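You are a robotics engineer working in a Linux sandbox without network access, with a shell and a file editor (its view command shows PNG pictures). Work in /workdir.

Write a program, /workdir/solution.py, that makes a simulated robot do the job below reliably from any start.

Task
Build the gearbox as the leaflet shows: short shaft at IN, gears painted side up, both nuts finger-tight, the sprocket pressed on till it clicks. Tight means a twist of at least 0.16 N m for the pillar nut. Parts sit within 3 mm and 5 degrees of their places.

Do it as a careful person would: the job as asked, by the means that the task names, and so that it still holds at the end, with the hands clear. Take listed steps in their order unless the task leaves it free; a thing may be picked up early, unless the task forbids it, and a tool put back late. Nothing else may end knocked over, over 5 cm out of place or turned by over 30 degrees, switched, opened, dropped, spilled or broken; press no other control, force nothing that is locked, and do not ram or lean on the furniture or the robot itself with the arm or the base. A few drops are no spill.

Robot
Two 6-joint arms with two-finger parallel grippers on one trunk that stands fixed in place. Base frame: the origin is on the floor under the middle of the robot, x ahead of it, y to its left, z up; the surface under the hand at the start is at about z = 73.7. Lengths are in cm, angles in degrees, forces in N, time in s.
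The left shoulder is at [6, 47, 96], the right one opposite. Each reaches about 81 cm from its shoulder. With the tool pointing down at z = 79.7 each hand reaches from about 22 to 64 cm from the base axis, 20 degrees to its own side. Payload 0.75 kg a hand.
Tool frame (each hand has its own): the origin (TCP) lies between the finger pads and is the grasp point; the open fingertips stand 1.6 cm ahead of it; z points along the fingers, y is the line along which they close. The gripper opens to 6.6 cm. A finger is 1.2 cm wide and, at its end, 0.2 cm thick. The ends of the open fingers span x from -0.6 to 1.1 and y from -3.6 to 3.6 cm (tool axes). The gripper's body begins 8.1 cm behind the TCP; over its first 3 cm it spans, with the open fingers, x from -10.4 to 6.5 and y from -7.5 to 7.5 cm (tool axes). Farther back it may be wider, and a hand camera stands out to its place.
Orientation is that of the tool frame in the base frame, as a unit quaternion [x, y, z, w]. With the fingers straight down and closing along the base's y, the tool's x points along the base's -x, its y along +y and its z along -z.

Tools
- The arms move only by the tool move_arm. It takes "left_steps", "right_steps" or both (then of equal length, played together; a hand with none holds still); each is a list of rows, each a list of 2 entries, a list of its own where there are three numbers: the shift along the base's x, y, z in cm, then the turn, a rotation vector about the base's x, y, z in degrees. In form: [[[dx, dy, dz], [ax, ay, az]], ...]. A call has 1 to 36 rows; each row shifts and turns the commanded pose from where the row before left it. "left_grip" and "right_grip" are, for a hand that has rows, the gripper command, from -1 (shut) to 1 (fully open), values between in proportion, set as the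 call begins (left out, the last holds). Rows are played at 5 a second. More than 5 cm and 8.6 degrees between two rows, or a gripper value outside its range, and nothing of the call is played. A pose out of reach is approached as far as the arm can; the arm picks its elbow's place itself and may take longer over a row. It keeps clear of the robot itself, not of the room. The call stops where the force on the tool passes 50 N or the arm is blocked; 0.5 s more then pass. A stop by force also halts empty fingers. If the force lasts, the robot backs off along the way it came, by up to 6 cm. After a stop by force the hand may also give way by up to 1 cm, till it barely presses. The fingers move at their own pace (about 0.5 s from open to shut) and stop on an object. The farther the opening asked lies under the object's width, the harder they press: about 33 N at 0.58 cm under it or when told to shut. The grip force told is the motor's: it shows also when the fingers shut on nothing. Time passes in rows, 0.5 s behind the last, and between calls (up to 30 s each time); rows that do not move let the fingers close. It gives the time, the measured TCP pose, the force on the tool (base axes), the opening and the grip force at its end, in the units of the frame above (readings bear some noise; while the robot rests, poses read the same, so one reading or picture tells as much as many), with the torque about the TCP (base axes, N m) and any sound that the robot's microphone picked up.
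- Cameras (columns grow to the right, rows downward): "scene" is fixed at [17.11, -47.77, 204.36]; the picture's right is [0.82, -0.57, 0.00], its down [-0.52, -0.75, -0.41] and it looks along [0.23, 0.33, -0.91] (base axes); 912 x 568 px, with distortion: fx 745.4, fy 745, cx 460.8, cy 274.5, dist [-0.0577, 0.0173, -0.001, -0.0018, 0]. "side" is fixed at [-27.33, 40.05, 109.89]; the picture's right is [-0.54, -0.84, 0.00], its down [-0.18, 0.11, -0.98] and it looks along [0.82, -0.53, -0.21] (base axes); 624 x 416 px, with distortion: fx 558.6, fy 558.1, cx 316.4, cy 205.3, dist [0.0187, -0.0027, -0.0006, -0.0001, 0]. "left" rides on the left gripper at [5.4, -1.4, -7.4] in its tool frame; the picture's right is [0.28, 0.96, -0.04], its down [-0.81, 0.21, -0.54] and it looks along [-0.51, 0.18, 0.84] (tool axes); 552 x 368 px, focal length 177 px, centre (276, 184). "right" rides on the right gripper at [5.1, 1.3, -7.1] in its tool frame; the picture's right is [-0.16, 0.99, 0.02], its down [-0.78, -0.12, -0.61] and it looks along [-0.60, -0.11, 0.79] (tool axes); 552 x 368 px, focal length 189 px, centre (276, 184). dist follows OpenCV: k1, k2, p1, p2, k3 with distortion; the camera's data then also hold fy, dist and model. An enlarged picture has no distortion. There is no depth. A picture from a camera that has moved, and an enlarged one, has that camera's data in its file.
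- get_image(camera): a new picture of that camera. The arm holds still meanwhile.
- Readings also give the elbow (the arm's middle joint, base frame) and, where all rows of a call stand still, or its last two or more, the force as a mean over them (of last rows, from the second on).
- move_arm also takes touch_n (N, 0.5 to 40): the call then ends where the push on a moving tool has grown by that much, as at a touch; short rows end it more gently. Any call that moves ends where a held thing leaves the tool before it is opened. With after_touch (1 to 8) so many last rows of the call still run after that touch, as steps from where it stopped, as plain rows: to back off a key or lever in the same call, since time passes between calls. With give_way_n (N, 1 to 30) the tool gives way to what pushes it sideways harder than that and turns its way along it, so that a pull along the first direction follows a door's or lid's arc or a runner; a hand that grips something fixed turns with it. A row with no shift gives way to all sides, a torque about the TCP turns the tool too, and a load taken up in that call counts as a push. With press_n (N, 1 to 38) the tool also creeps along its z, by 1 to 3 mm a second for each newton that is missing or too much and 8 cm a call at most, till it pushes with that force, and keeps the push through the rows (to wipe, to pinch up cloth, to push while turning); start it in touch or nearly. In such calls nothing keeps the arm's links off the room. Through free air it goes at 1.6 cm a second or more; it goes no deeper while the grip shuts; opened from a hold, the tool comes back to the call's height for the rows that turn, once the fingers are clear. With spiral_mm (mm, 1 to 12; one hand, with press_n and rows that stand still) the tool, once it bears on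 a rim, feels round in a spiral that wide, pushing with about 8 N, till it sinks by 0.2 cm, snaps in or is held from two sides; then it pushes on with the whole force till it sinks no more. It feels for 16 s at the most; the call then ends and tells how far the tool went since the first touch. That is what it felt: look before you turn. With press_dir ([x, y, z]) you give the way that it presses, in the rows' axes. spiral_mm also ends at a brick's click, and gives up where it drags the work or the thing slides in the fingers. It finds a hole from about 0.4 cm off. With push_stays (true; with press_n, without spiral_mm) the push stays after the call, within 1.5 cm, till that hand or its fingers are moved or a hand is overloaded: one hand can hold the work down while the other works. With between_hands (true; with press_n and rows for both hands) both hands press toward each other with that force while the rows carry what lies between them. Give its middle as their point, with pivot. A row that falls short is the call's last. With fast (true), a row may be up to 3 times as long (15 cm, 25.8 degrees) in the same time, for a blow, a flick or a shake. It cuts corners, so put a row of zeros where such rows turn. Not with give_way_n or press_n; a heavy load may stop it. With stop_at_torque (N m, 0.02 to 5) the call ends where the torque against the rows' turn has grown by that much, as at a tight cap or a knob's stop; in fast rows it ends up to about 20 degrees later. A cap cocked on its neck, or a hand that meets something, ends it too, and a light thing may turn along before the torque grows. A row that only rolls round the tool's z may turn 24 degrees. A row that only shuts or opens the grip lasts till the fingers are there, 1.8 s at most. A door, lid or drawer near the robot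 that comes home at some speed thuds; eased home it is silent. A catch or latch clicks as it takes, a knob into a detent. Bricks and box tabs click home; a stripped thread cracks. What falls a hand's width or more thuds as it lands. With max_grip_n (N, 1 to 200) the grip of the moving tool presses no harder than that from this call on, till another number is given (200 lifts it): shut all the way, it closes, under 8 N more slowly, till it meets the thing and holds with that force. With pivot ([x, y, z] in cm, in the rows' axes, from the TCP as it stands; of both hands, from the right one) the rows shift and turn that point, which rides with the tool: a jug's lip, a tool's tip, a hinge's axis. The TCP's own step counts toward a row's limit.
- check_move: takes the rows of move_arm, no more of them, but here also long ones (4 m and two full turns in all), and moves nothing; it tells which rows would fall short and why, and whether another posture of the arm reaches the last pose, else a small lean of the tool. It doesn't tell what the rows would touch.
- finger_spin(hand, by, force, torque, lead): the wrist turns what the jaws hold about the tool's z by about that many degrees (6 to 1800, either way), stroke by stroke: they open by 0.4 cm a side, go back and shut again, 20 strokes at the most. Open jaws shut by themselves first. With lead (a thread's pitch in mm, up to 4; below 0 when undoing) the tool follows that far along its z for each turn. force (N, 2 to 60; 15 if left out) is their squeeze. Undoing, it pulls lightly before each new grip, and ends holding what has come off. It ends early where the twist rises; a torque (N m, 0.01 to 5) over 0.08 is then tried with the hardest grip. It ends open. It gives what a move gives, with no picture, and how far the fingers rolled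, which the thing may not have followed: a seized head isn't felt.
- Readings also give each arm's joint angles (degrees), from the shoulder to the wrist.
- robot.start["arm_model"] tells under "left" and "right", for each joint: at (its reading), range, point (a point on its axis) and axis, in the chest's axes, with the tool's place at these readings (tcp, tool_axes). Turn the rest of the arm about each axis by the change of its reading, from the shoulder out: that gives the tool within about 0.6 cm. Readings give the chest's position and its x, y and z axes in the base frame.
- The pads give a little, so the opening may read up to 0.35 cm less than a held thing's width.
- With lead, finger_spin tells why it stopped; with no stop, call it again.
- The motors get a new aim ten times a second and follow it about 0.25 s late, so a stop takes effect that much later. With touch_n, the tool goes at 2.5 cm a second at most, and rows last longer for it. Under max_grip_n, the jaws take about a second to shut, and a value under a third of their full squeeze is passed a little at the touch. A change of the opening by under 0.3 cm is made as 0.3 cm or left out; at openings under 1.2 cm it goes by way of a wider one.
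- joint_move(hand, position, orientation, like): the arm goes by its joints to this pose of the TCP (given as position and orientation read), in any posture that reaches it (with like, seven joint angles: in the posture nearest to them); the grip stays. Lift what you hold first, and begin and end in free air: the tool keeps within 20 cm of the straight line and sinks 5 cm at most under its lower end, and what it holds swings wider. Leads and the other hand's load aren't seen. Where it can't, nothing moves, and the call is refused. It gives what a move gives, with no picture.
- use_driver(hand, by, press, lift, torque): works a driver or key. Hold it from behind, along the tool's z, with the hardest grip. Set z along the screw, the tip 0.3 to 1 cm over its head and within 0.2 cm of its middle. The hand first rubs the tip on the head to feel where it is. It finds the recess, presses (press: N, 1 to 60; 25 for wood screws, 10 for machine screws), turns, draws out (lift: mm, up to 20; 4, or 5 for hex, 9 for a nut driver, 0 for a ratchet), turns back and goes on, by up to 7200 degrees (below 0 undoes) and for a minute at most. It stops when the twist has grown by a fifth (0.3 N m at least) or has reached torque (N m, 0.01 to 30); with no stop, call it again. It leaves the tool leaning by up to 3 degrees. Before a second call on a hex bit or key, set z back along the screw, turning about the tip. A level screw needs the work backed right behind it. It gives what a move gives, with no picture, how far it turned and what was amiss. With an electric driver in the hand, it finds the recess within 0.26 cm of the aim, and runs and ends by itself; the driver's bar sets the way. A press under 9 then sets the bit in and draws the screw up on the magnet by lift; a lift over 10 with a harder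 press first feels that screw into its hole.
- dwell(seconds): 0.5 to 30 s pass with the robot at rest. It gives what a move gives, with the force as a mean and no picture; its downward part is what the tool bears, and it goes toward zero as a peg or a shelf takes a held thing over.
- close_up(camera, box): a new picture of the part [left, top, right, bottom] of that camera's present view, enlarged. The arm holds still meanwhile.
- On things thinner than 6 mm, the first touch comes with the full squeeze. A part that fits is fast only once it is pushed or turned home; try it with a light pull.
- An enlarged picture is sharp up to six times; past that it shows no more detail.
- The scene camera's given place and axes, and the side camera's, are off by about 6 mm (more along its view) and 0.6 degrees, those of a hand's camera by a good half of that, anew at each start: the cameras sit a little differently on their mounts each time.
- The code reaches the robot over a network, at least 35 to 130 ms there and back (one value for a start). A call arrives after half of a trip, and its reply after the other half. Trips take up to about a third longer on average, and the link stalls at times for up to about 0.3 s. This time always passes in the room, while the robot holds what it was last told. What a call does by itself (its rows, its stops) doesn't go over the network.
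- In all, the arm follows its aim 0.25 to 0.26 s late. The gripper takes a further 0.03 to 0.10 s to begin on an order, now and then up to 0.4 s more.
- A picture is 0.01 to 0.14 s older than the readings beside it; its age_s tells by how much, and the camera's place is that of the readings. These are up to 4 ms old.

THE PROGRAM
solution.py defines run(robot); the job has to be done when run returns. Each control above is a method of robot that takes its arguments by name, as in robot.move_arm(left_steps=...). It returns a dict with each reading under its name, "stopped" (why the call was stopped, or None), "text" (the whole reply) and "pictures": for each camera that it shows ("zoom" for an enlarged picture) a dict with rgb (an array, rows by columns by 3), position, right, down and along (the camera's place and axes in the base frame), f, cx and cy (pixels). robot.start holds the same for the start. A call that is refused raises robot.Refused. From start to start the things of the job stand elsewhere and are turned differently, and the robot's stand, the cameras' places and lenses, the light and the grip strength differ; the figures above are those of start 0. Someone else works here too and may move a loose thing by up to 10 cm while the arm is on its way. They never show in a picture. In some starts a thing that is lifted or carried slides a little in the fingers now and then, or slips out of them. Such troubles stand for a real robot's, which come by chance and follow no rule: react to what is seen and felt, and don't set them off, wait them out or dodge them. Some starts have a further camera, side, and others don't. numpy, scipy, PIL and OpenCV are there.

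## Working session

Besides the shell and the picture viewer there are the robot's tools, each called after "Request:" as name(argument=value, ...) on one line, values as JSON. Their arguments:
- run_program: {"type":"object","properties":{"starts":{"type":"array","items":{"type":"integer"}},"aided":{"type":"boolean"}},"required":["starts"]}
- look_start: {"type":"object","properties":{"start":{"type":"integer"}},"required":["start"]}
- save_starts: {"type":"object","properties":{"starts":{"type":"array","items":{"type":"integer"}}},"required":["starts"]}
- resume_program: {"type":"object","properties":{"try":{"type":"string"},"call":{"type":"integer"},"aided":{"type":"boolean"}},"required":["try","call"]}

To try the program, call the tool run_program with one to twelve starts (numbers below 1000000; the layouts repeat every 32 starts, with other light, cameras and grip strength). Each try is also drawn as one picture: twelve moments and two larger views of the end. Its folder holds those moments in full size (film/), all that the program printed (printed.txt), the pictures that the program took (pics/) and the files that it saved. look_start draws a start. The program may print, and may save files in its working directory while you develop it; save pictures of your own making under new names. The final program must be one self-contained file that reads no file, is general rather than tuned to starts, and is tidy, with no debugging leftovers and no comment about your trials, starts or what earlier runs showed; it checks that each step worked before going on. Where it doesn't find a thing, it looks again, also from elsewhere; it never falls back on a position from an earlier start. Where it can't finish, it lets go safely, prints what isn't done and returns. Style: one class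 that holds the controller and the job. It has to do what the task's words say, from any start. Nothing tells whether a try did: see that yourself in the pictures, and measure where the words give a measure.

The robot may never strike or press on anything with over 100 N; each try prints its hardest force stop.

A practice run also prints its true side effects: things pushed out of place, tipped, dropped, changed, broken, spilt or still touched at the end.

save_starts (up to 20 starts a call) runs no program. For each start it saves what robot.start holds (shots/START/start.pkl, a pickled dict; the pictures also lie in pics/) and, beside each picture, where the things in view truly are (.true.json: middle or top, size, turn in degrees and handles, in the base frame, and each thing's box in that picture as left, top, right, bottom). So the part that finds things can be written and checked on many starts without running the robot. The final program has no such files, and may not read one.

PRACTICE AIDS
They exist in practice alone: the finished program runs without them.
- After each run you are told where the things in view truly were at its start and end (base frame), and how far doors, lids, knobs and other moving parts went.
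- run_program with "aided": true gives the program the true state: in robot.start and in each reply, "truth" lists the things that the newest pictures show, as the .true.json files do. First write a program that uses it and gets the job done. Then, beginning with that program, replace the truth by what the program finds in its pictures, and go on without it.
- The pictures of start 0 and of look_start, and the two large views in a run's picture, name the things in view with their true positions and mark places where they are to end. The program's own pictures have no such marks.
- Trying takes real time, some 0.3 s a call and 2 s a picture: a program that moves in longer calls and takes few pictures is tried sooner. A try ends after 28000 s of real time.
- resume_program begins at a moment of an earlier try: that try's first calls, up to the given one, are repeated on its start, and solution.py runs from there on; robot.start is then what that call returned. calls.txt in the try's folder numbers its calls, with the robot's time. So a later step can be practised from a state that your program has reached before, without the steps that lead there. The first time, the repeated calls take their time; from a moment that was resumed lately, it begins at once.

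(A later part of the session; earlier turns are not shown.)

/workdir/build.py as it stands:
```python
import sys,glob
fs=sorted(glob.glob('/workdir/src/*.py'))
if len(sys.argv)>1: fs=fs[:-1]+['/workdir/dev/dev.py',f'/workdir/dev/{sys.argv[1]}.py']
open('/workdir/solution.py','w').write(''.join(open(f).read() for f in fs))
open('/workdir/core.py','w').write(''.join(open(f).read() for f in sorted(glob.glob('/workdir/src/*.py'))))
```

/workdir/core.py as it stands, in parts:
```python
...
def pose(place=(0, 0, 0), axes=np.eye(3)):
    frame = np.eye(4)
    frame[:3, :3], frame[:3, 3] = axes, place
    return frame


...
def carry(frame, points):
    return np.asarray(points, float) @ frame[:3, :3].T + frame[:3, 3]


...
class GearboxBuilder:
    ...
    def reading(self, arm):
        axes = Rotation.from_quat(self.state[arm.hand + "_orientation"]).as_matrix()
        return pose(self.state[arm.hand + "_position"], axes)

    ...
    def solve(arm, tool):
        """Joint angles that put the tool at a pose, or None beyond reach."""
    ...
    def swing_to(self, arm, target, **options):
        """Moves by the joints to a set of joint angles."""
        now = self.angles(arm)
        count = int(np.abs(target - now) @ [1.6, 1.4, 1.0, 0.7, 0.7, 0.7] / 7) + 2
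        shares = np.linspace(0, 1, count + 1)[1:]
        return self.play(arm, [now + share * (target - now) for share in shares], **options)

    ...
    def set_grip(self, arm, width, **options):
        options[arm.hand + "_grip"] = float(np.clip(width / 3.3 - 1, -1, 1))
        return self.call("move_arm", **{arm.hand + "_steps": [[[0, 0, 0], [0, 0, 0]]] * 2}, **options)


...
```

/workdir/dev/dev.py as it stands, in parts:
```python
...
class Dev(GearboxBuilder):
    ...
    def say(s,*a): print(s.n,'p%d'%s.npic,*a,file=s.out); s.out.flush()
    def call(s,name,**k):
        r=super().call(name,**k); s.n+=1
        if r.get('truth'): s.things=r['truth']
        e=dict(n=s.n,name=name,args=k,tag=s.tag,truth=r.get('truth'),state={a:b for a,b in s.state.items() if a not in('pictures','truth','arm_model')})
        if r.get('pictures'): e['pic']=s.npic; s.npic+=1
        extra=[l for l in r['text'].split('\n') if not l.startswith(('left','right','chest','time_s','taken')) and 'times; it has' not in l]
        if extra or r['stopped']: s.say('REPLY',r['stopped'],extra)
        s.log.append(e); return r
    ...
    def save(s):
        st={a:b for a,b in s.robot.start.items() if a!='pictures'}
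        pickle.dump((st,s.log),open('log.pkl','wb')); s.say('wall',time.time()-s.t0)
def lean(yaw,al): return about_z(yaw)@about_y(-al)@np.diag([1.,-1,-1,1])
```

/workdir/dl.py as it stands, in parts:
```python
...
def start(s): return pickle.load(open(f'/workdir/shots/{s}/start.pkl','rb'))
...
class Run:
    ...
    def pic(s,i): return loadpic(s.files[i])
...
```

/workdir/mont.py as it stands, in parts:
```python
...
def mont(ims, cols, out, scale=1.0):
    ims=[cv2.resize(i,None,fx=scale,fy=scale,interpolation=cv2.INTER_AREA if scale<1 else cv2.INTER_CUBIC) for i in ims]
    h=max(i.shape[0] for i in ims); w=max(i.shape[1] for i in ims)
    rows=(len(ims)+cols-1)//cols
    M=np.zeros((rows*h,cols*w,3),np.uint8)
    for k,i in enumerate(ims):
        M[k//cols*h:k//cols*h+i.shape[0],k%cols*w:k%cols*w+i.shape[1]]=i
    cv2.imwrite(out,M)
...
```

```bash
cd /workdir && for f in dev/*.py dl.py mont.py cal.py t4.py; do echo "=== $f"; cat $f; done
```

```text
=== dev/collect.py
def run(robot):
    x=Dev(robot); T=[t for t in robot.start['truth'] if any(k in t['name'] for k in('t shaft','g shaft','red g','low g','blue g','bearing','pillar nut','sprock'))]
    try:
        PARK=np.array([88,-25,115,0,90,0.])
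        for a in x.arms.values(): x.swing_to(a,PARK); x.say(x.angles(a))
        x.tag='scene'; p=x.call('get_image',camera='scene')['pictures']['scene']
        G=np.mgrid[22:70:1.,-52:44:1.,75:76].reshape(3,-1).T-p['position']; z=G@p['along']
        uv=np.stack([p['cx']+p['f']*(G@p['right'])/z,p['cy']+p['f']*(G@p['down'])/z],1)
        for u in np.linspace(0,912-304,4):
            for v in np.linspace(0,568-189,4):
                if ((abs(uv[:,0]-u-152)<125)&(abs(uv[:,1]-v-94)<80)).any(): x.call('close_up',camera='scene',box=[int(u),int(v),int(u)+304,int(v)+189])
        sh=[t for t in T if 'shaft' in t['name']]; c=np.mean([t['centre'] for t in sh],0); yaw=sh[0]['yaw']+90; zt=sh[0]['foot_top_z'][0]-.4
        H=c-turn([0,0,yaw])@[7,18.5,0]
        def view(a,P,hd,al,tag,zooms):
            while 1:
                tool=pose(P)@lean(hd,al)@pose([0,0,-1.2]); q=x.solve(a,tool)
                if q is not None and q[2]>32: break
                al+=3
                if al>55: return
            if abs(q[5])>172 or q[4]<12 or q[4]>124: x.say('skip',tag,q); return
            x.swing_to(a,q); e1=x.reading(a)[:3,3]-tool[:3,3]; x.slide_to(a,tool); x.say(tag,al,e1,x.reading(a)[:3,3]-tool[:3,3],a.bias)
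            x.tag=tag; p=x.call('get_image',camera=a.hand)['pictures'][a.hand]
            d=np.array([P[0],P[1],zt+1])-p['position']; u=276+p['f']*(d@p['right'])/(d@p['along']); v=184+p['f']*(d@p['down'])/(d@p['along'])
            for k in zooms:
                w,h=276/k,184/k; uu=np.clip(u,w,552-w); vv=np.clip(v,h,368-h)
                x.call('close_up',camera=a.hand,box=[int(uu-w),int(vv-h),int(uu+w),int(vv+h)])
        for a in x.arms.values():
            x.swing_to(a,np.array([40,15,70,0,70,140.]))
            for dy,dz in((0,11),(2,14),(6.8,11)):
                P=H+turn([0,0,yaw])@[0,dy*a.side,0]; P[2]=zt+dz
                view(a,P,yaw-a.side*80,30,('housing',a.hand),[2,4])
            for t in T:
                if t['centre'][1]*a.side<0: continue
                P=np.array(t['centre']); rad=heading(P-a.shoulder); d=length((P-a.shoulder)[:2])
                P[2]=zt+11
                view(a,P,rad-a.side*(25 if d>45 else 70),30,(t['name'],a.hand,t['centre']),[2.5,6])
            x.swing_to(a,np.array([40,15,70,0,70,140.])); x.swing_to(a,PARK)
    except Exception: traceback.print_exc()
    x.save()
=== dev/dev.py

import pickle, time, traceback
np.set_printoptions(precision=2, suppress=True, linewidth=200)
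class Dev(GearboxBuilder):
    def __init__(s, robot):
        s.log=[]; s.n=0; s.npic=0; s.tag=''; s.out=open('out.txt','w'); s.things=robot.start.get('truth',[]); s.t0=time.time()
        super().__init__(robot)
    def say(s,*a): print(s.n,'p%d'%s.npic,*a,file=s.out); s.out.flush()
    def call(s,name,**k):
        r=super().call(name,**k); s.n+=1
        if r.get('truth'): s.things=r['truth']
        e=dict(n=s.n,name=name,args=k,tag=s.tag,truth=r.get('truth'),state={a:b for a,b in s.state.items() if a not in('pictures','truth','arm_model')})
        if r.get('pictures'): e['pic']=s.npic; s.npic+=1
        extra=[l for l in r['text'].split('\n') if not l.startswith(('left','right','chest','time_s','taken')) and 'times; it has' not in l]
        if extra or r['stopped']: s.say('REPLY',r['stopped'],extra)
        s.log.append(e); return r
    def thing(s,name,near=None):
        c=[t for t in s.things if t['name']==name]
        if not c: return None
        return c[0] if near is None else min(c,key=lambda t:length(np.array(t['centre'][:len(near)])-near))
    def save(s):
        st={a:b for a,b in s.robot.start.items() if a!='pictures'}
        pickle.dump((st,s.log),open('log.pkl','wb')); s.say('wall',time.time()-s.t0)
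def lean(yaw,al): return about_z(yaw)@about_y(-al)@np.diag([1.,-1,-1,1])
=== dl.py
# offline helpers
import json,glob,pickle,numpy as np,cv2,os
from scipy.spatial.transform import Rotation as Rot
np.set_printoptions(precision=2,suppress=True,linewidth=200)
def start(s): return pickle.load(open(f'/workdir/shots/{s}/start.pkl','rb'))
def truth(s):
    T={}
    for c in ['scene','left','right','side']:
        try: j=json.load(open(f'/workdir/shots/{s}/pics/000_{c}.true.json'))
        except: continue
        for t in j['things']: T[(t['name'],tuple(t['centre']))]=t
    return list(T.values())
def loadpic(f):
    p=json.load(open(f[:-4]+'.json')); p['rgb']=cv2.imread(f)[:,:,::-1].copy()
    for k in('position','right','down','along'): p[k]=np.array(p[k])
    return p
def proj(p,P):
    d=np.asarray(P,float)-p['position']; z=d@p['along']; x=d@p['right']/z; y=d@p['down']/z
    if 'dist' in p:
        k1,k2,p1,p2,k3=p['dist']; r=x*x+y*y; k=1+k1*r+k2*r*r+k3*r**3
        x,y=x*k+2*p1*x*y+p2*(r+2*x*x),y*k+p1*(r+2*y*y)+2*p2*x*y
    return np.stack([p['cx']+p['f']*x,p['cy']+p.get('fy',p['f'])*y],-1)
def ortho(p,x0,x1,y0,y1,z,res):
    xs=np.arange(x1,x0,-res); ys=np.arange(y1,y0,-res)
    X,Y=np.meshgrid(xs,ys,indexing='ij'); uv=proj(p,np.stack([X,Y,0*X+z],-1)).astype(np.float32)-0.5
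    return cv2.remap(p['rgb'],uv[...,0],uv[...,1],cv2.INTER_LINEAR)
def plot(series,out,W=1400,H=130,names=None):
    M=np.full((H*len(series),W,3),255,np.uint8)
    for k,S in enumerate(series):
        S=np.atleast_2d(np.array(S,float)); lo,hi=np.nanmin(S),np.nanmax(S)
        for s,c in zip(S,[(200,0,0),(0,0,200),(0,150,0),(0,0,0)]):
            P=np.stack([np.linspace(60,W-5,len(s)),H*k+H-8-(s-lo)/(hi-lo+1e-9)*(H-16)],1).astype(np.int32)
            cv2.polylines(M,[P],False,c,1,cv2.LINE_AA)
            for p in P: cv2.circle(M,tuple(map(int,p)),2,c,-1)
        cv2.putText(M,'%.2f'%hi,(2,H*k+14),0,.4,(0,0,0)); cv2.putText(M,'%.2f'%lo,(2,H*k+H-5),0,.4,(0,0,0)); M[H*k]=150
        if names: cv2.putText(M,names[k],(2,H*k+H//2),0,.45,(0,0,0))
    cv2.imwrite(out,M)
class Run:
    def __init__(s,d):
        s.d=d if os.path.exists(d) else glob.glob('/workdir/runs/'+d+'*')[0]
        s.start,s.log=pickle.load(open(s.d+'/log.pkl','rb'))
        s.files=sorted([f for f in glob.glob(s.d+'/pics/*.png') if not os.path.basename(f).startswith('000')],key=lambda f:int(os.path.basename(f).split('_')[0]))
        s.pe=[e for e in s.log if 'pic' in e]
    def pic(s,i): return loadpic(s.files[i])
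from mont import mont
def overlay(view,rows,frame,k=1,img=None,col=(0,0,255)):
    import core
    if img is None: img=cv2.resize(np.clip(view.image[:,:,::-1],0,255).astype(np.uint8),None,fx=k,fy=k,interpolation=cv2.INTER_CUBIC)
    px,n,_=core.draw_model(view,rows,frame)
    for p in px: cv2.circle(img,tuple(int(v) for v in np.round(((p+.5)*k-.5)*16)),14,col,-1,cv2.LINE_AA,4)
    return img
=== mont.py
import sys, cv2, numpy as np
def mont(ims, cols, out, scale=1.0):
    ims=[cv2.resize(i,None,fx=scale,fy=scale,interpolation=cv2.INTER_AREA if scale<1 else cv2.INTER_CUBIC) for i in ims]
    h=max(i.shape[0] for i in ims); w=max(i.shape[1] for i in ims)
    rows=(len(ims)+cols-1)//cols
    M=np.zeros((rows*h,cols*w,3),np.uint8)
    for k,i in enumerate(ims):
        M[k//cols*h:k//cols*h+i.shape[0],k%cols*w:k%cols*w+i.shape[1]]=i
    cv2.imwrite(out,M)
if __name__=='__main__':
    out=sys.argv[1]; cols=int(sys.argv[2]); sc=float(sys.argv[3])
    mont([cv2.imread(f) for f in sys.argv[4:]],cols,out,sc)
=== cal.py
# bundle adjustment of model dimensions
from dl import *
from core import *
def adjust(shots,model,D,fixed=(),iters=(6,4,3,2,2),free=[30]*6):
    # shots: list of [views, frame]; model(D,eye)->(rows,solids)
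    keys=[k for k in D if k not in fixed]
    for reach in iters:
        n=len(keys); H=np.zeros((n+6*len(shots),)*2); g=np.zeros(len(H)); allr=[]
        for si,(views,F) in enumerate(shots):
            eye=inverse(F)[:3,3]; rows,sol=model(D,eye); rows=np.c_[rows,np.arange(len(rows))]
            dP=[]
            for k in keys:
                r2=model({**D,k:D[k]+1e-5},eye)[0]; dP.append((r2[:,:3]-rows[:,:3])/1e-5 if len(r2)==len(rows) else 0*rows[:,:3])
            dP=np.array(dP); vis=in_sight(rows,eye,sol)
            for v in views:
                px,nm,seen=draw_model(v,vis,F)
                if not len(seen): continue
                off,st=find_edges(v,px,nm,seen[:,6:9],reach); P=carry(F,seen[:,:3]); side=nm*v.focal/P[:,2:]
                way=np.column_stack([side,-(side*P[:,:2]).sum(1)/P[:,2]])@F[:3,:3]
                J=np.zeros((len(seen),len(H))); J[:,:n]=np.einsum('knj,nj->nk',dP[:,seen[:,-1].astype(int)],way)
                J[:,n+6*si:n+6*si+6]=np.hstack([way,np.radians(np.cross(seen[:,:3],way))])
                w=st**2/(st**2+60)/(1+(off/(.4*reach))**2)**2
                H+=J.T*w@J; g+=J.T@(w*off); allr+=list(off[st>5])
        H+=np.diag(np.r_[np.full(n,30.),np.tile(1/np.square(free),len(shots))])
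        x=np.linalg.solve(H,g)
        for k,d in zip(keys,x): D[k]+=d
        for si,s in enumerate(shots): d=x[n+6*si:n+6*si+6]; s[1]=s[1]@pose(d[:3],turn(d[3:]))
    sd=np.sqrt(np.diag(np.linalg.inv(H)))*.5
    print('median res',np.median(np.abs(allr)).round(2),' '.join('%s=%.3f(%.0f)'%(k,D[k],e*1000) for k,e in zip(keys,sd)))
=== t4.py
from cal import *
r=Run('007')
D=dict(bx=5.4,by=10.5,bz=.55,hx=4.5,hy=9.7,hz=.9,hr=.44,ax=3.9,ay=8.6,ae=2.6,az=3.0,rp=2.25,rx=4.4,rz=2.3,rw=.16,sy=1.87,rr=1.42,rc=.68,py=7.0,pr=1.05,pz=8.,sr=.39,sz=10.1,st=.3)
def model(D,eye):
    d=Record(**D); R=[oblong(d.bx,d.by,d.bz,ANY,trim=.3),oblong(d.ax,d.ay,d.ae,LIGHT,trim=.8)]
    S=[solid(0,0,.5,0,d.ae,(d.ax-.5,d.ay-.5))]
    for a in(1,-1):
        for b in(1,-1): R+=[circle(d.hr,d.hz,LIGHT,(a*d.hx,b*d.hy),12)]
        R+=[circle(d.rr,d.az,YELLOW,(0,a*d.sy)),circle(d.rc,d.az,BLUE,(0,a*d.sy),16),circle(d.pr,d.pz,ANY,(0,a*d.py),24),flanks(d.pr,d.az,d.pz,eye,ANY,(0,a*d.py)),flanks(d.sr,d.pz,d.pz+1.8,eye,DARK,(0,a*d.py)),circle(d.st,d.sz,ANY,(0,a*d.py),12)]
        S+=[solid(0,a*d.py,d.pr,d.az,d.pz),solid(0,a*d.py,d.sr,d.pz,d.sz-.1)]
        for k in range(-3,4):
            y=k*d.rp
            R+=[line((a*d.rx,y-a*.1,d.rz),(a*d.rx,y+a*.1,d.rz),LIGHT,1),line((a*4.1,y-a*d.rw,d.rz),(a*4.3,y-a*d.rw,d.rz),LIGHT,1),line((a*4.3,y+a*d.rw,d.rz),(a*4.1,y+a*d.rw,d.rz),LIGHT,1)]
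    return np.vstack(R),S
def M(eye): R,S=model(D,eye); return in_sight(R,eye,S)
Hw=pose([52.88,-2.04,73.74])@about_z(7)
E={'left':pose([-0.8,0.7,-0.8],turn([2.3,3,-.8])),'right':pose([.33,-.05,-.84],turn([.2,-1,1.6]))}
shots=[]; idx=(14,17,20,23,26,29,32,35,38,41,47,50,53,56,59,71)
for i in idx:
    vs=[view_of(r.pic(j)) for j in(i,i+1,i+2)]; F=inverse(vs[0].frame@E[r.pe[i]['tag'][1]])@Hw
    for v in vs: v.usable=cv2.erode((cv2.morphologyEx((np.ptp(v.image,axis=2)<14)*(v.image.max(2)<70).astype(np.uint8),cv2.MORPH_OPEN,np.ones((21,21)))==0).astype(np.uint8),np.ones((9,9)))
    f=fit_edges(vs[:1],M,F,[2,2,2,5,5,5],(10,8,5,3)); shots.append([vs,f.frame])
adjust(shots,model,D,('py',),(6,5,4,4,3,3,2,2,2))
mont([overlay(s[0][j],M(inverse(s[1])[:3,3]),s[1],1.5) for s,j in((shots[0],1),(shots[8],0),(shots[2],2),(shots[13],0))],2,'tmp/a.png')
for i,s in zip(idx,shots):
    F=s[1].copy(); F[:3,3]*=.989; C=Hw@inverse(F); h=r.pe[i]['tag'][1]; st=r.pe[i]['state']; Tr=pose(st[h+'_position'],Rotation.from_quat(st[h+'_orientation']).as_matrix())
    Tt=C@inverse(s[0][0].frame)@Tr
    print(i,h,np.delete(st[h+'_joint angles'],2).round(),Tt[:3,3]-Tr[:3,3],turn_of(Tt@inverse(Tr)))
```

View /workdir/start0/pics/000_scene.png

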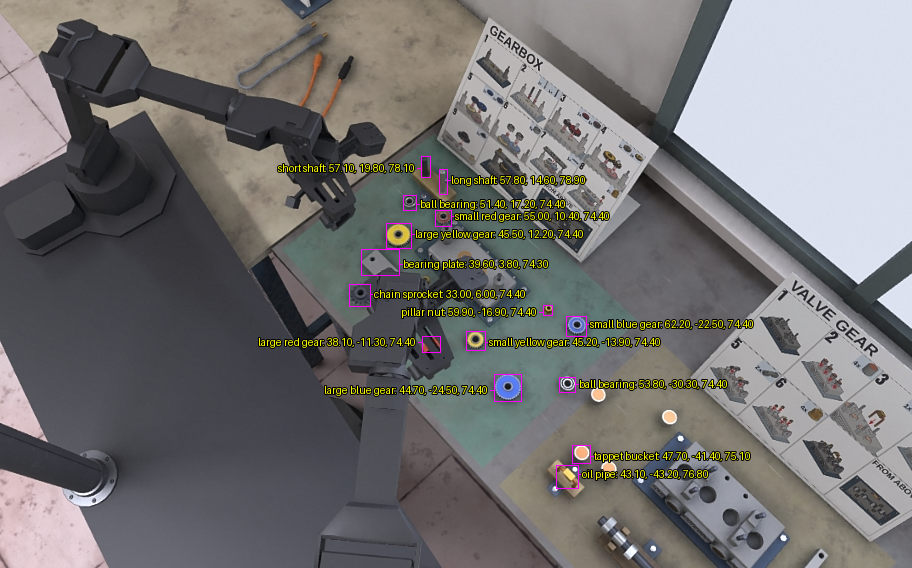

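```bash
cd /workdir && python3 -c "
from dl import *
r=Run('007')
for i,e in enumerate(r.pe):
    if e['name']=='get_image': print(i,e['tag'])
for t in r.start['truth']: print({k:v for k,v in t.items() if k not in('box',)})
" | cut -c1-330
```

```text
0 scene
14 ('housing', 'left')
17 ('housing', 'left')
20 ('housing', 'left')
23 ('short shaft', 'left', [57.1, 19.8, 78.1])
26 ('long shaft', 'left', [57.8, 14.6, 78.9])
29 ('small red gear', 'left', [55.0, 10.4, 74.4])
32 ('large yellow gear', 'left', [45.5, 12.2, 74.4])
35 ('ball bearing', 'left', [51.4, 17.2, 74.4])
38 ('bearing plate', 'left', [39.6, 3.8, 74.3])
41 ('pillar nut', 'left', [44.4, 1.1, 74.4])
44 ('chain sprocket', 'left', [33.0, 6.0, 74.4])
47 ('housing', 'right')
50 ('housing', 'right')
53 ('housing', 'right')
56 ('large red gear', 'right', [38.1, -11.3, 74.4])
59 ('small yellow gear', 'right', [45.2, -13.9, 74.4])
62 ('small blue gear', 'right', [62.2, -22.5, 74.4])
65 ('large blue gear', 'right', [44.7, -24.5, 74.4])
68 ('ball bearing', 'right', [53.8, -30.3, 74.4])
71 ('pillar nut', 'right', [59.9, -16.9, 74.4])
{'name': 'short shaft', 'centre': [57.1, 19.8, 78.1], 'size': [1.8, 1.8, 8.0], 'yaw': -83.0, 'tilt': 0, 'foot_top_z': [74.1, 82.1]}
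{'name': 'long shaft', 'centre': [57.8, 14.6, 78.9], 'size': [1.8, 1.8, 9.5], 'yaw': -83.0, 'tilt': 0, 'foot_top_z': [74.1, 83.6]}
{'name': 'small red gear', 'centre': [55.0, 10.4, 74.4], 'size': [2.9, 2.9, 1.3], 'yaw': 148.0, 'tilt': 0, 'foot_top_z': [73.7, 75.1]}
{'name': 'large red gear', 'centre': [38.1, -11.3, 74.4], 'size': [5.0, 5.0, 1.3], 'yaw': -75.0, 'tilt': 0, 'foot_top_z': [73.7, 75.1]}
{'name': 'large yellow gear', 'centre': [45.5, 12.2, 74.4], 'size': [4.7, 4.7, 1.3], 'yaw': 136.0, 'tilt': 0, 'foot_top_z': [73.7, 75.1]}
{'name': 'small yellow gear', 'centre': [45.2, -13.9, 74.4], 'size': [3.1, 3.1, 1.3], 'yaw': -45.0, 'tilt': 0, 'foot_top_z': [73.7, 75.1]}
{'name': 'small blue gear', 'centre': [62.2, -22.5, 74.4], 'size': [3.2, 3.2, 1.3], 'yaw': -50.0, 'tilt': 0, 'foot_top_z': [73.7, 75.1]}
{'name': 'large blue gear', 'centre': [44.7, -24.5, 74.4], 'size': [4.6, 4.6, 1.3], 'yaw': -99.0, 'tilt': 0, 'foot_top_z': [73.7, 75.1]}
{'name': 'ball bearing', 'centre': [51.4, 17.2, 74.4], 'size': [2.6, 2.6, 1.2], 'yaw': 104.0, 'tilt': 0, 'foot_top_z': [73.7, 75.0]}
{'name': 'ball bearing', 'centre': [53.8, -30.3, 74.4], 'size': [2.6, 2.6, 1.2], 'yaw': 38.0, 'tilt': 0, 'foot_top_z': [73.7, 75.0]}
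{'name': 'bearing plate', 'centre': [39.6, 3.8, 74.3], 'size': [16.2, 4.0, 1.1], 'yaw': -81.0, 'tilt': 0, 'foot_top_z': [73.7, 74.9]}
{'name': 'pillar nut', 'centre': [59.9, -16.9, 74.4], 'size': [1.6, 1.6, 1.3], 'yaw': 128.0, 'tilt': 0, 'foot_top_z': [73.7, 75.1]}
{'name': 'pillar nut', 'centre': [44.4, 1.1, 74.4], 'size': [1.6, 1.6, 1.3], 'yaw': 175.0, 'tilt': 0, 'foot_top_z': [73.7, 75.1]}
{'name': 'chain sprocket', 'centre': [33.0, 6.0, 74.4], 'size': [4.3, 4.3, 1.4], 'yaw': 137.0, 'tilt': 0, 'foot_top_z': [73.7, 75.2]}
{'name': 'oil pipe', 'centre': [43.1, -43.2, 76.8], 'size': [4.4, 1.1, 5.4], 'yaw': -83.0, 'tilt': 0, 'foot_top_z': [74.1, 79.5]}
{'name': 'tappet bucket', 'centre': [47.7, -41.4, 75.1], 'size': [2.6, 2.6, 2.7], 'yaw': -36.0, 'tilt': 0, 'foot_top_z': [73.7, 76.5]}
```

```bash
cd /workdir && python3 -c "
from dl import *
r=Run('007')
mont([r.pic(i)['rgb'][:,:,::-1] for i in (14,15,16,24,31,34,37,39,43,46,58,64)],3,'tmp/a.png',1.0)
"
```

```text
(no output)
```

View /workdir/tmp/a.png

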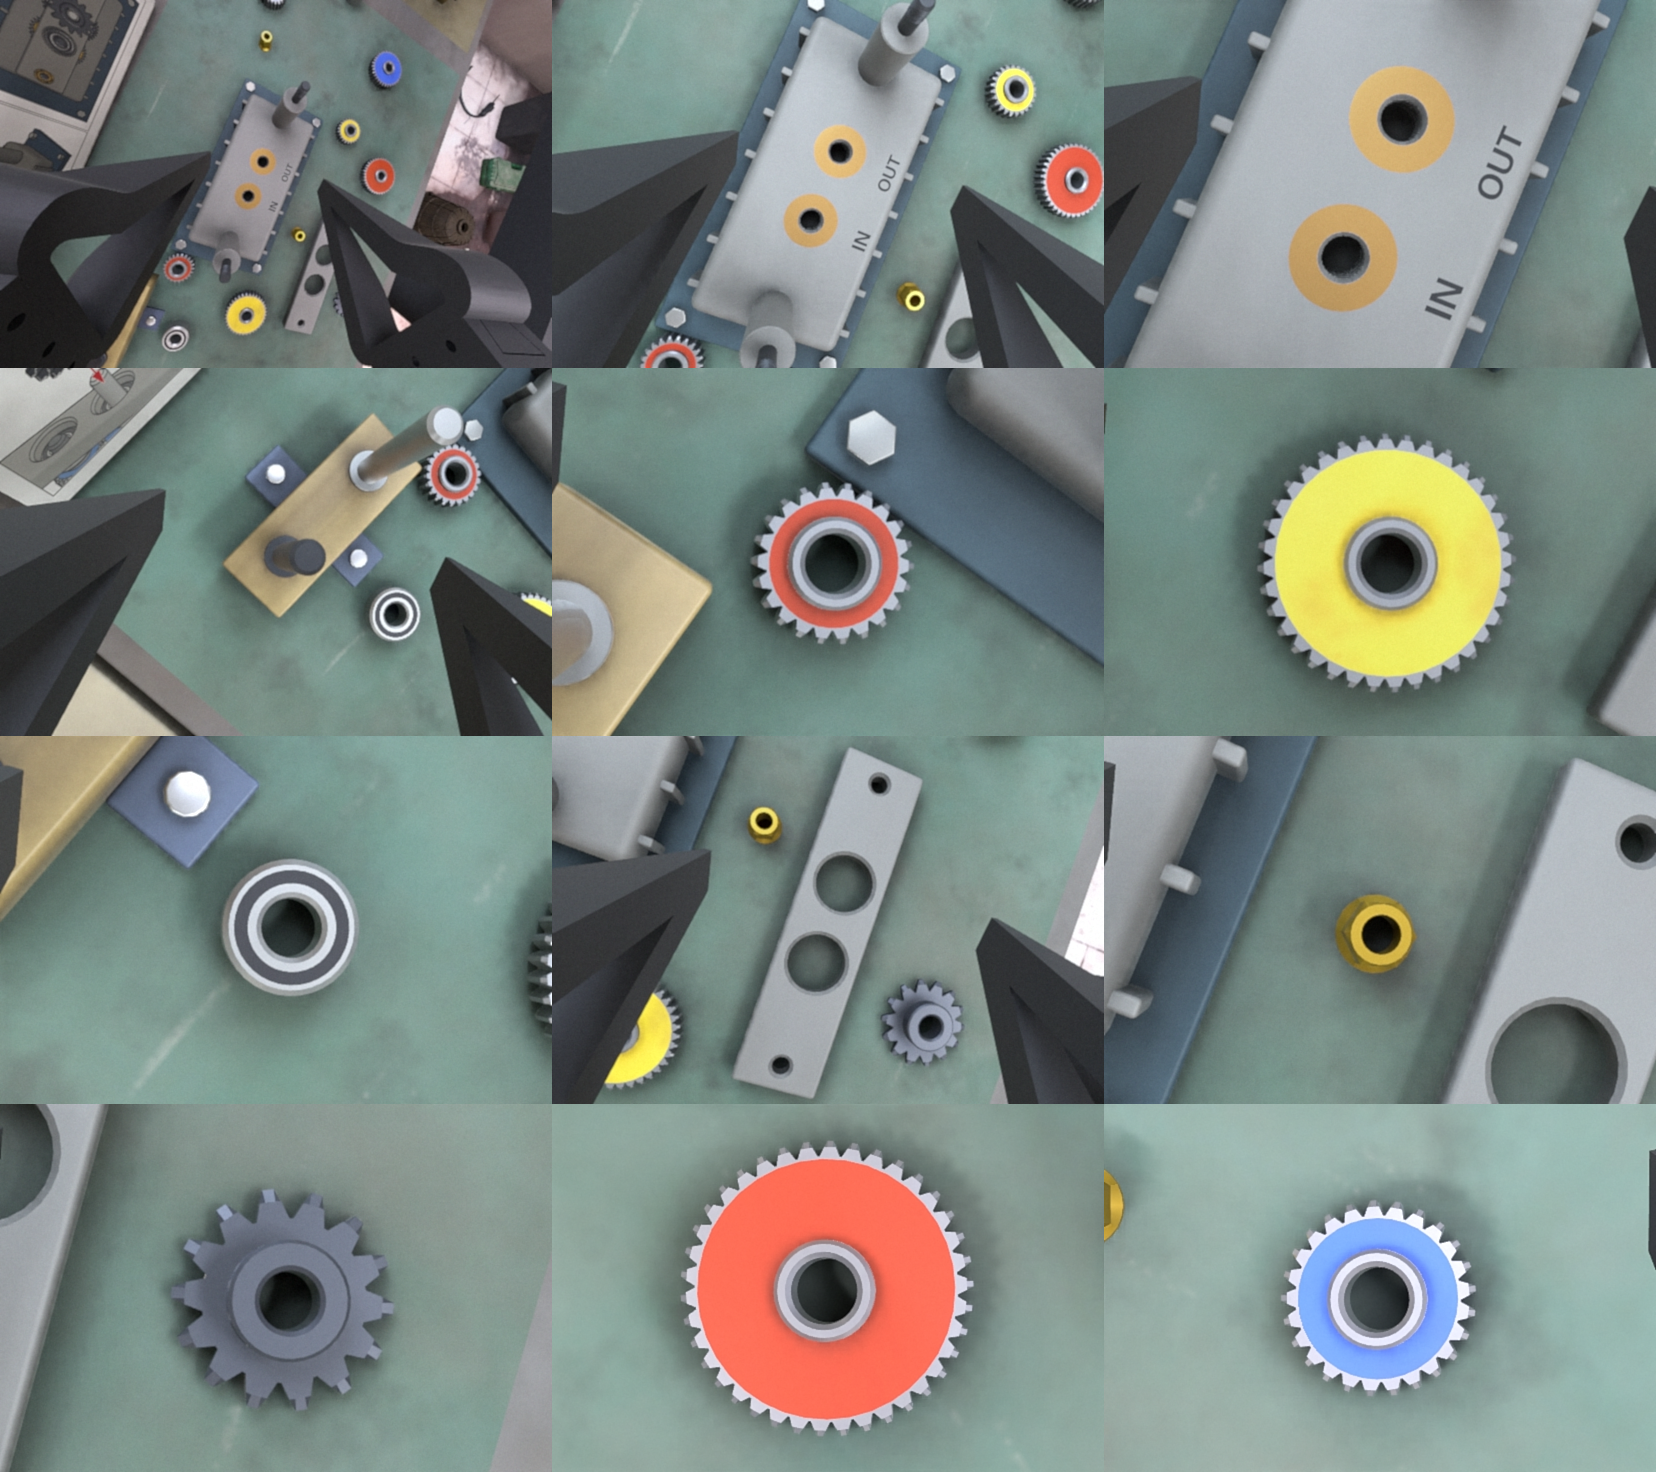

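```bash
cd /workdir && python3 -c "
from dl import *
r=Run('runs/008_start14')
for e in r.log:
    if e['state'].get('stopped') and e['name']=='move_arm': print(e['n'],e['state']['text']); break
print([e for e in r.log if e['name']=='move_arm'][1]['state']['text'])
"; grep -c REPLY runs/008_start14/out.txt; grep REPLY runs/008_start14/out.txt | head -3 | cut -c1-400
```

```text
35 time_s: 39.0
left_position: [59.3, 15.65, 86.19]
left_orientation: [0.859, -0.442, 0.221, 0.137]
left_contact_force: [-6.2, 0.6, 0.4]
left_wrist_torque: [-0.11, -0.04, 0.04]
left_opening: 6.6
left_grip_force: 0.0
left_joint angles: [25.3, 43.7, 0.0, 66.1, 22.5, 46.8, 138.8]
left_elbow: [28.58, 36.3, 113.6]
right_position: [6.84, -24.14, 105.82]
right_orientation: [-0.694, 0.72, 0.002, 0.002]
right_contact_force: [-0.1, -1.5, -0.5]
right_wrist_torque: [0.13, -0.04, -0.02]
right_opening: 6.6
right_grip_force: 0.2
right_joint angles: [87.9, -24.9, 0.0, 114.7, 0.0, 89.9, 0.0]
right_elbow: [5.79, -54.19, 125.69]
left joints allow a turn about the tool's z of: [310.0, -30.0]
chest position: [-0.01, 0.01, 96.01]
chest axes: [[1.0, 0.0001, 0.0], [-0.0001, 1.0, 0.0], [0.0, 0.0, 1.0]]
stops so far: 1
stopped in row 8 (left hand): the arm was blocked (hand on something outside); the commanded pose is now the measured one
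time_s: 12.9
left_position: [6.89, 24.3, 105.83]
left_orientation: [0.692, 0.722, -0.001, 0.0]
left_contact_force: [1.4, -5.3, 3.7]
left_wrist_torque: [0.01, -0.03, 0.06]
left_opening: 6.6
left_grip_force: 0.1
left_joint angles: [87.7, -25.1, 0.0, 114.9, 0.0, 90.1, 0.1]
left_elbow: [5.69, 54.31, 125.7]
right_position: [6.87, -24.05, 105.86]
right_orientation: [-0.692, 0.722, 0.002, 0.002]
right_contact_force: [-0.7, 4.8, 2.8]
right_wrist_torque: [0.09, -0.04, -0.09]
right_opening: 6.6
right_grip_force: 0.1
right_joint angles: [87.8, -24.7, 0.0, 114.5, 0.0, 89.9, 0.1]
right_elbow: [5.71, -54.1, 125.68]
right joints allow a turn about the tool's z of: [170.0, -170.0]
chest position: [-0.02, 0.01, 96.01]
chest axes: [[1.0, 0.0, 0.0], [0.0, 1.0, 0.0], [0.0, 0.0, 1.0]]
42
35 p23 REPLY stopped in row 8 (left hand): the arm was blocked (hand on something outside); the commanded pose is now the measured one ['stops so far: 1', 'stopped in row 8 (left hand): the arm was blocked (hand on something outside); the commanded pose is now the measured one']
39 p26 REPLY None ['stops so far: 1']
40 p26 REPLY None ['stops so far: 1']
```

```bash
cd /workdir && sed -i "s/'time_s','taken'))/'time_s','taken','stops so far'))/" dev/dev.py && cat > dev/fingers.py <<'EOF'
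def run(robot):
    x=Dev(robot)
    try:
        for a in x.arms.values():
            tool=pose([42,a.side*22,91])@lean(-a.side*70,30); q=x.solve(a,tool); x.say(q)
            x.swing_to(a,q)
            for w in (6.6,4.8,3.0,1.4,0):
                x.set_grip(a,w); x.tag=('finger',a.hand,w)
                p=x.call('get_image',camera=a.hand)['pictures'][a.hand]
                d=carry(x.reading(a),[0,0,1.0])-p['position']; u=276+p['f']*(d@p['right'])/(d@p['along']); v=184+p['f']*(d@p['down'])/(d@p['along'])
                for k in ([2.5] if w>4 else [2.5,5]):
                    ww,h=276/k,184/k
                    x.call('close_up',camera=a.hand,box=[int(u-ww),int(v-h),int(u+ww),int(v+h)])
    except Exception: traceback.print_exc()
    x.save()
EOF
python3 build.py fingers
```

```text
(no output)
```

Request:
run_program(starts=[0,1,5,8,10,14,18], aided=true)

```text
start 0: the program ran to its end; ended at 26 s after 38 calls; force stops 0; side effects: none; picture: runs/009_start0/film.png
truly, at the start (base frame, cm): short shaft middle [57.1, 19.8, 78.1], turned -83.0 degrees; long shaft middle [57.8, 14.6, 78.9], turned -83.0 degrees; small red gear middle [55.0, 10.4, 74.4], turned 148.0 degrees; large red gear middle [38.1, -11.3, 74.4], turned -75.0 degrees; large yellow gear middle [45.5, 12.2, 74.4], turned 136.0 degrees; small yellow gear middle [45.2, -13.9, 74.4], turned -45.0 degrees; small blue gear middle [62.2, -22.5, 74.4], turned -50.0 degrees; large blue gear middle [44.7, -24.5, 74.4], turned -99.0 degrees; ball bearing middle [51.4, 17.2, 74.4], turned 104.0 degrees; ball bearing middle [53.8, -30.3, 74.4], turned 38.0 degrees; bearing plate middle [39.6, 3.8, 74.3], turned -81.0 degrees; pillar nut middle [59.9, -16.9, 74.4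], turned 128.0 degrees; pillar nut middle [44.4, 1.1, 74.4], turned 175.0 degrees; chain sprocket middle [33.0, 6.0, 74.4], turned 137.0 degrees; oil pipe middle [43.1, -43.2, 76.8], turned -83.0 degrees; tappet bucket middle [47.7, -41.4, 75.1], turned -36.0 degrees
truly, at the end (base frame, cm): short shaft middle [57.1, 19.8, 78.1], turned -83.0 degrees; long shaft middle [57.8, 14.6, 78.9], turned -83.0 degrees; small red gear middle [55.0, 10.4, 74.4], turned 148.0 degrees; large red gear middle [38.1, -11.3, 74.4], turned -75.0 degrees; large yellow gear middle [45.5, 12.2, 74.4], turned 136.0 degrees; small yellow gear middle [45.2, -13.9, 74.4], turned -45.0 degrees; small blue gear middle [62.2, -22.5, 74.4], turned -50.0 degrees; large blue gear middle [44.7, -24.5, 74.4], turned -99.0 degrees; ball bearing middle [51.4, 17.2, 74.4], turned 104.0 degrees; ball bearing middle [53.8, -30.3, 74.4], turned 38.0 degrees; bearing plate middle [39.6, 3.8, 74.3], turned -81.0 degrees; pillar nut middle [59.9, -16.9, 74.4], turned 128.0 degrees; pillar nut middle [44.4, 1.1, 74.4], turned 175.0 degrees; chain sprocket middle [33.0, 6.0, 74.4], turned 137.0 degrees; oil pipe middle [43.1, -43.2, 76.8], turned -83.0 degrees; tappet bucket middle [56.5, -35.2, 75.1], turned -34.0 degrees

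start 1: the program ran to its end; ended at 28 s after 38 calls; force stops 0; side effects: none; picture: runs/009_start1/film.png
truly, at the start (base frame, cm): short shaft middle [58.9, -5.4, 78.9], turned -103.0 degrees; long shaft middle [60.2, 0.0, 79.7], turned -103.0 degrees; small red gear middle [29.6, -34.4, 75.0], turned -79.0 degrees; large red gear middle [58.5, -15.9, 75.0], turned -126.0 degrees; large yellow gear middle [29.2, -23.4, 75.0], turned 9.0 degrees; small yellow gear middle [44.5, -34.3, 75.0], turned -21.0 degrees; small blue gear middle [51.4, -4.1, 75.0], turned -89.0 degrees; large blue gear middle [39.1, -19.8, 75.0], turned 12.0 degrees; ball bearing middle [45.3, 1.7, 74.9], turned -35.0 degrees; ball bearing middle [49.6, -41.6, 74.9], turned 169.0 degrees; bearing plate middle [34.1, -9.5, 74.9], turned -101.0 degrees; pillar nut middle [49.7, 5.6, 75.0], turned -33.0 degrees; pillar nut middle [33.3, 8.0, 75.0], turned -66.0 degrees; chain sprocket middle [56.5, -28.6, 75.0], turned -111.0 degrees; tappet bucket middle [34.5, -50.1, 75.5], turned -161.0 degrees; oil pipe middle [25.0, -54.3, 77.8], turned -103.0 degrees
truly, at the end (base frame, cm): short shaft middle [58.9, -5.4, 78.9], turned -103.0 degrees; long shaft middle [60.2, 0.0, 79.7], turned -103.0 degrees; small red gear middle [29.6, -34.4, 75.0], turned -79.0 degrees; large red gear middle [58.5, -15.9, 75.0], turned -126.0 degrees; large yellow gear middle [29.2, -23.4, 75.0], turned 9.0 degrees; small yellow gear middle [44.5, -34.3, 75.0], turned -21.0 degrees; small blue gear middle [51.4, -4.1, 75.0], turned -89.0 degrees; large blue gear middle [39.1, -19.8, 75.0], turned 12.0 degrees; ball bearing middle [45.3, 1.7, 74.9], turned -35.0 degrees;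 ball bearing middle [49.6, -41.6, 74.9], turned 169.0 degrees; bearing plate middle [34.1, -9.5, 74.9], turned -101.0 degrees; pillar nut middle [49.7, 5.6, 75.0], turned -33.0 degrees; pillar nut middle [33.3, 8.0, 75.0], turned -66.0 degrees; chain sprocket middle [56.5, -28.6, 75.0], turned -111.0 degrees; gearbox leaflet middle [72.9, -19.9, 87.5], turned -103.0 degrees; tappet bucket middle [34.5, -50.1, 75.5], turned -161.0 degrees

start 5: the program ran to its end; ended at 27 s after 38 calls; force stops 0; side effects: none; picture: runs/009_start5/film.png
truly, at the start (base frame, cm): short shaft middle [50.8, 14.5, 78.5], turned -90.0 degrees; long shaft middle [50.8, 20.1, 79.3], turned -90.0 degrees; small red gear middle [43.9, -16.8, 74.6], turned -157.0 degrees; large red gear middle [32.3, -20.0, 74.6], turned 18.0 degrees; large yellow gear middle [38.9, 13.3, 74.6], turned 30.0 degrees; small yellow gear middle [45.9, 12.8, 74.6], turned -86.0 degrees; small blue gear middle [42.8, 21.5, 74.6], turned -72.0 degrees; large blue gear middle [24.8, -21.2, 74.6], turned -69.0 degrees; ball bearing middle [39.4, -26.7, 74.6], turned -25.0 degrees; ball bearing middle [52.3, -8.7, 74.6], turned 3.0 degrees; bearing plate middle [28.7, 1.7, 74.5], turned 81.0 degrees; pillar nut middle [38.9, 19.6, 74.6], turned 46.0 degrees; pillar nut middle [31.3, 15.4, 74.6], turned 60.0 degrees; chain sprocket middle [33.3, -11.6, 74.7], turned 173.0 degrees; tappet bucket middle [36.5, -35.0, 75.2], turned -49.0 degrees; gearbox leaflet middle [67.9, 2.9, 86.2], turned -92.0 degrees
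truly, at the end (base frame, cm): short shaft middle [50.8, 14.5, 78.5], turned -90.0 degrees; long shaft middle [50.8, 20.1, 79.3], turned -90.0 degrees; small red gear middle [43.9, -16.8, 74.6], turned -157.0 degrees; large red gear middle [32.3, -20.0, 74.6], turned 18.0 degrees; large yellow gear middle [38.9, 13.3, 74.6], turned 30.0 degrees; small yellow gear middle [45.9, 12.8, 74.6], turned -86.0 degrees; small blue gear middle [42.8, 21.5, 74.6], turned -72.0 degrees; large blue gear middle [24.8, -21.2, 74.6], turned -69.0 degrees; ball bearing middle [39.4, -26.7, 74.6], turned -25.0 degrees; ball bearing middle [52.3, -8.7, 74.6], turned 3.0 degrees; bearing plate middle [28.7, 1.7, 74.5], turned 81.0 degrees; pillar nut middle [38.9, 19.6, 74.6], turned 46.0 degrees; pillar nut middle [31.3, 15.4, 74.6], turned 60.0 degrees; chain sprocket middle [33.3, -11.6, 74.7], turned 173.0 degrees; tappet bucket middle [44.2, -34.1, 75.2], turned -88.0 degrees; tappet bucket middle [36.5, -35.0, 75.2], turned -49.0 degrees

start 8: the program ran to its end; ended at 27 s after 38 calls; force stops 0; side effects: none; picture: runs/009_start8/film.png
truly, at the start (base frame, cm): short shaft middle [61.9, 11.2, 78.3], turned -101.0 degrees; long shaft middle [60.9, 5.9, 79.1], turned -101.0 degrees; small red gear middle [48.1, 15.0, 74.6], turned 153.0 degrees; large red gear middle [41.4, -15.6, 74.6], turned -138.0 degrees; large yellow gear middle [34.3, -33.0, 74.6], turned -97.0 degrees; small yellow gear middle [43.3, -24.9, 74.6], turned -107.0 degrees; small blue gear middle [45.5, 10.1, 74.6], turned 174.0 degrees; large blue gear middle [47.1, -36.0, 74.6], turned -60.0 degrees; ball bearing middle [50.6, -46.4, 74.5], turned 145.0 degrees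; ball bearing middle [55.2, 13.7, 74.5], turned -110.0 degrees; bearing plate middle [36.5, 7.4, 74.5], turned -114.0 degrees; pillar nut middle [51.6, 4.3, 74.6], turned -60.0 degrees; pillar nut middle [40.1, 21.4, 74.6], turned -88.0 degrees; chain sprocket middle [38.4, -22.0, 74.6], turned -80.0 degrees; gearbox leaflet middle [66.8, -22.7, 87.3], turned -104.0 degrees; oil pipe middle [28.8, -44.3, 77.4], turned -101.0 degrees
truly, at the end (base frame, cm): short shaft middle [61.9, 11.2, 78.3], turned -101.0 degrees; long shaft middle [60.9, 5.9, 79.1], turned -101.0 degrees; small red gear middle [48.1, 15.0, 74.6], turned 153.0 degrees; large red gear middle [41.4, -15.6, 74.6], turned -138.0 degrees; large yellow gear middle [34.3, -33.0, 74.6], turned -97.0 degrees; small yellow gear middle [43.3, -24.9, 74.6], turned -107.0 degrees; small blue gear middle [45.5, 10.1, 74.6], turned 174.0 degrees; large blue gear middle [47.1, -36.0, 74.6], turned -60.0 degrees; ball bearing middle [50.6, -46.4, 74.5], turned 145.0 degrees; ball bearing middle [55.2, 13.7, 74.5], turned -110.0 degrees; bearing plate middle [36.5, 7.4, 74.5], turned -114.0 degrees; pillar nut middle [51.6, 4.3, 74.6], turned -60.0 degrees; pillar nut middle [40.1, 21.4, 74.6], turned -88.0 degrees; chain sprocket middle [38.4, -22.0, 74.6], turned -80.0 degrees; gearbox leaflet middle [66.8, -22.7, 87.3], turned -104.0 degrees; tappet bucket middle [42.6, -42.7, 75.3], turned -66.0 degrees

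start 10: the program ran to its end; ended at 24 s after 38 calls; force stops 0; side effects: none; picture: runs/009_start10/film.png
truly, at the start (base frame, cm): short shaft middle [54.6, 22.9, 78.9], turned -89.0 degrees; long shaft middle [54.7, 17.3, 79.7], turned -89.0 degrees; small red gear middle [37.8, 4.1, 75.0], turned 8.0 degrees; large red gear middle [47.0, -23.3, 75.0], turned -142.0 degrees; large yellow gear middle [47.4, -13.2, 75.0], turned -22.0 degrees; small yellow gear middle [56.4, 11.3, 75.0], turned -5.0 degrees; small blue gear middle [43.3, 24.4, 75.0], turned 42.0 degrees; large blue gear middle [39.4, -10.0, 75.0], turned -132.0 degrees; ball bearing middle [56.9, -9.6, 75.0], turned -3.0 degrees; ball bearing middle [42.6, 17.9, 75.0], turned 72.0 degrees; bearing plate middle [31.1, 5.3, 74.9], turned -105.0 degrees; pillar nut middle [37.0, 24.6, 75.0], turned 59.0 degrees; pillar nut middle [58.3, -20.1, 75.0], turned -178.0 degrees; chain sprocket middle [29.6, -32.1, 75.1], turned -38.0 degrees; oil pipe middle [34.0, -38.5, 77.4], turned -89.0 degrees; tappet bucket middle [40.7, -35.7, 75.6], turned -37.0 degrees
truly, at the end (base frame, cm): short shaft middle [54.6, 22.9, 78.9], turned -89.0 degrees; long shaft middle [54.7, 17.3, 79.7], turned -89.0 degrees; small red gear middle [37.8, 4.1, 75.0], turned 8.0 degrees; large red gear middle [47.0, -23.3, 75.0], turned -142.0 degrees; large yellow gear middle [47.4, -13.2, 75.0], turned -22.0 degrees; small yellow gear middle [56.4, 11.3, 75.0], turned -5.0 degrees; small blue gear middle [43.3, 24.4, 75.0], turned 42.0 degrees; large blue gear middle [39.4, -10.0, 75.0], turned -132.0 degrees; ball bearing middle [56.9, -9.6, 75.0], turned -3.0 degrees; ball bearing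 middle [42.6, 17.9, 75.0], turned 72.0 degrees; bearing plate middle [31.1, 5.3, 74.9], turned -105.0 degrees; pillar nut middle [37.0, 24.6, 75.0], turned 59.0 degrees; pillar nut middle [58.3, -20.1, 75.0], turned -178.0 degrees; chain sprocket middle [29.6, -32.1, 75.1], turned -38.0 degrees; tappet bucket middle [40.7, -35.7, 75.6], turned -37.0 degrees; tappet bucket middle [54.8, -30.7, 75.6], turned -141.0 degrees

start 14: the program ran to its end; ended at 24 s after 38 calls; force stops 0; side effects: none; picture: runs/009_start14/film.png
truly, at the start (base frame, cm): short shaft middle [63.6, 21.9, 78.7], turned -102.0 degrees; long shaft middle [62.4, 16.6, 79.5], turned -102.0 degrees; small red gear middle [52.6, 16.8, 74.9], turned -54.0 degrees; large red gear middle [44.7, -13.8, 74.9], turned 50.0 degrees; large yellow gear middle [49.7, -23.6, 74.9], turned -132.0 degrees; small yellow gear middle [59.2, -7.6, 74.9], turned -23.0 degrees; small blue gear middle [49.8, 25.0, 74.9], turned -107.0 degrees; large blue gear middle [30.6, -10.8, 74.9], turned 123.0 degrees; ball bearing middle [55.8, -30.1, 74.9], turned -77.0 degrees; ball bearing middle [42.3, -1.7, 74.9], turned -22.0 degrees; bearing plate middle [34.6, 6.3, 74.8], turned -108.0 degrees; pillar nut middle [36.3, 27.0, 74.9], turned 52.0 degrees; pillar nut middle [59.3, 4.7, 74.9], turned 33.0 degrees; chain sprocket middle [44.8, 10.1, 75.0], turned -118.0 degrees; oil pipe middle [29.2, -32.9, 77.7], turned -102.0 degrees; tappet bucket middle [38.3, -30.1, 75.6], turned -76.0 degrees
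truly, at the end (base frame, cm): short shaft middle [63.6, 21.9, 78.7], turned -102.0 degrees; long shaft middle [62.4, 16.6, 79.5], turned -102.0 degrees; small red gear middle [52.6, 16.8, 74.9], turned -54.0 degrees; large red gear middle [44.7, -13.8, 74.9], turned 50.0 degrees; large yellow gear middle [49.7, -23.6, 74.9], turned -132.0 degrees; small yellow gear middle [59.2, -7.6, 74.9], turned -23.0 degrees; small blue gear middle [49.8, 25.0, 74.9], turned -107.0 degrees; large blue gear middle [30.6, -10.8, 74.9], turned 123.0 degrees; ball bearing middle [55.8, -30.1, 74.9], turned -77.0 degrees; ball bearing middle [42.3, -1.7, 74.9], turned -22.0 degrees; bearing plate middle [34.6, 6.3, 74.8], turned -108.0 degrees; pillar nut middle [36.3, 27.0, 74.9], turned 52.0 degrees; pillar nut middle [59.3, 4.7, 74.9], turned 33.0 degrees; chain sprocket middle [44.8, 10.1, 75.0], turned -118.0 degrees; tappet bucket middle [38.3, -30.1, 75.6], turned -76.0 degrees; tappet bucket middle [46.4, -31.3, 75.6], turned -81.0 degrees

start 18: the program ran to its end; ended at 27 s after 38 calls; force stops 0; side effects: none; picture: runs/009_start18/film.png
truly, at the start (base frame, cm): short shaft middle [63.2, 19.5, 78.0], turned -101.0 degrees; long shaft middle [62.2, 14.4, 78.7], turned -101.0 degrees; small red gear middle [36.9, 21.9, 74.3], turned -55.0 degrees; large red gear middle [49.9, 22.2, 74.3], turned 98.0 degrees; large yellow gear middle [39.3, -25.7, 74.3], turned 49.0 degrees; small yellow gear middle [43.1, -14.7, 74.3], turned 161.0 degrees; small blue gear middle [36.2, -9.4, 74.3], turned -85.0 degrees; large blue gear middle [59.2, -11.7, 74.3], turned 102.0 degrees; ball bearing middle [33.5, -18.1, 74.3], turned 144.0 degrees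; ball bearing middle [34.2, 9.4, 74.3], turned -89.0 degrees; bearing plate middle [42.6, 8.1, 74.2], turned -95.0 degrees; pillar nut middle [32.9, 0.9, 74.3], turned 27.0 degrees; pillar nut middle [43.3, 21.8, 74.3], turned 3.0 degrees; chain sprocket middle [46.0, -24.9, 74.4], turned -154.0 degrees; oil pipe middle [29.9, -35.7, 76.8], turned -101.0 degrees; tappet bucket middle [42.2, -32.6, 75.0], turned -101.0 degrees
truly, at the end (base frame, cm): short shaft middle [63.2, 19.5, 78.0], turned -101.0 degrees; long shaft middle [62.2, 14.4, 78.7], turned -101.0 degrees; small red gear middle [36.9, 21.9, 74.3], turned -55.0 degrees; large red gear middle [49.9, 22.2, 74.3], turned 98.0 degrees; large yellow gear middle [39.3, -25.7, 74.3], turned 49.0 degrees; small yellow gear middle [43.1, -14.7, 74.3], turned 161.0 degrees; small blue gear middle [36.2, -9.4, 74.3], turned -85.0 degrees; large blue gear middle [59.2, -11.7, 74.3], turned 102.0 degrees; ball bearing middle [33.5, -18.1, 74.3], turned 144.0 degrees; ball bearing middle [34.2, 9.4, 74.3], turned -89.0 degrees; bearing plate middle [42.6, 8.1, 74.2], turned -95.0 degrees; pillar nut middle [32.9, 0.9, 74.3], turned 27.0 degrees; pillar nut middle [43.3, 21.8, 74.3], turned 3.0 degrees; chain sprocket middle [46.0, -24.9, 74.4], turned -154.0 degrees; tappet bucket middle [42.2, -32.6, 75.0], turned -101.0 degrees; tappet bucket middle [50.0, -31.3, 75.0], turned -83.0 degrees
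```

```bash
cd /workdir && python3 -c "
from dl import *
r=Run('runs/009_start0'); r2=Run('runs/009_start8')
g=lambda p:(255*(p['rgb'][:,:,::-1]/255.)**.7).astype(np.uint8)
mont([g(r.pic(i)) for i in (1,5,8,9,12,7)]+[g(r2.pic(i)) for i in (14,21,25)],3,'tmp/a.png',1.0)
"
```

```text
(no output)
```

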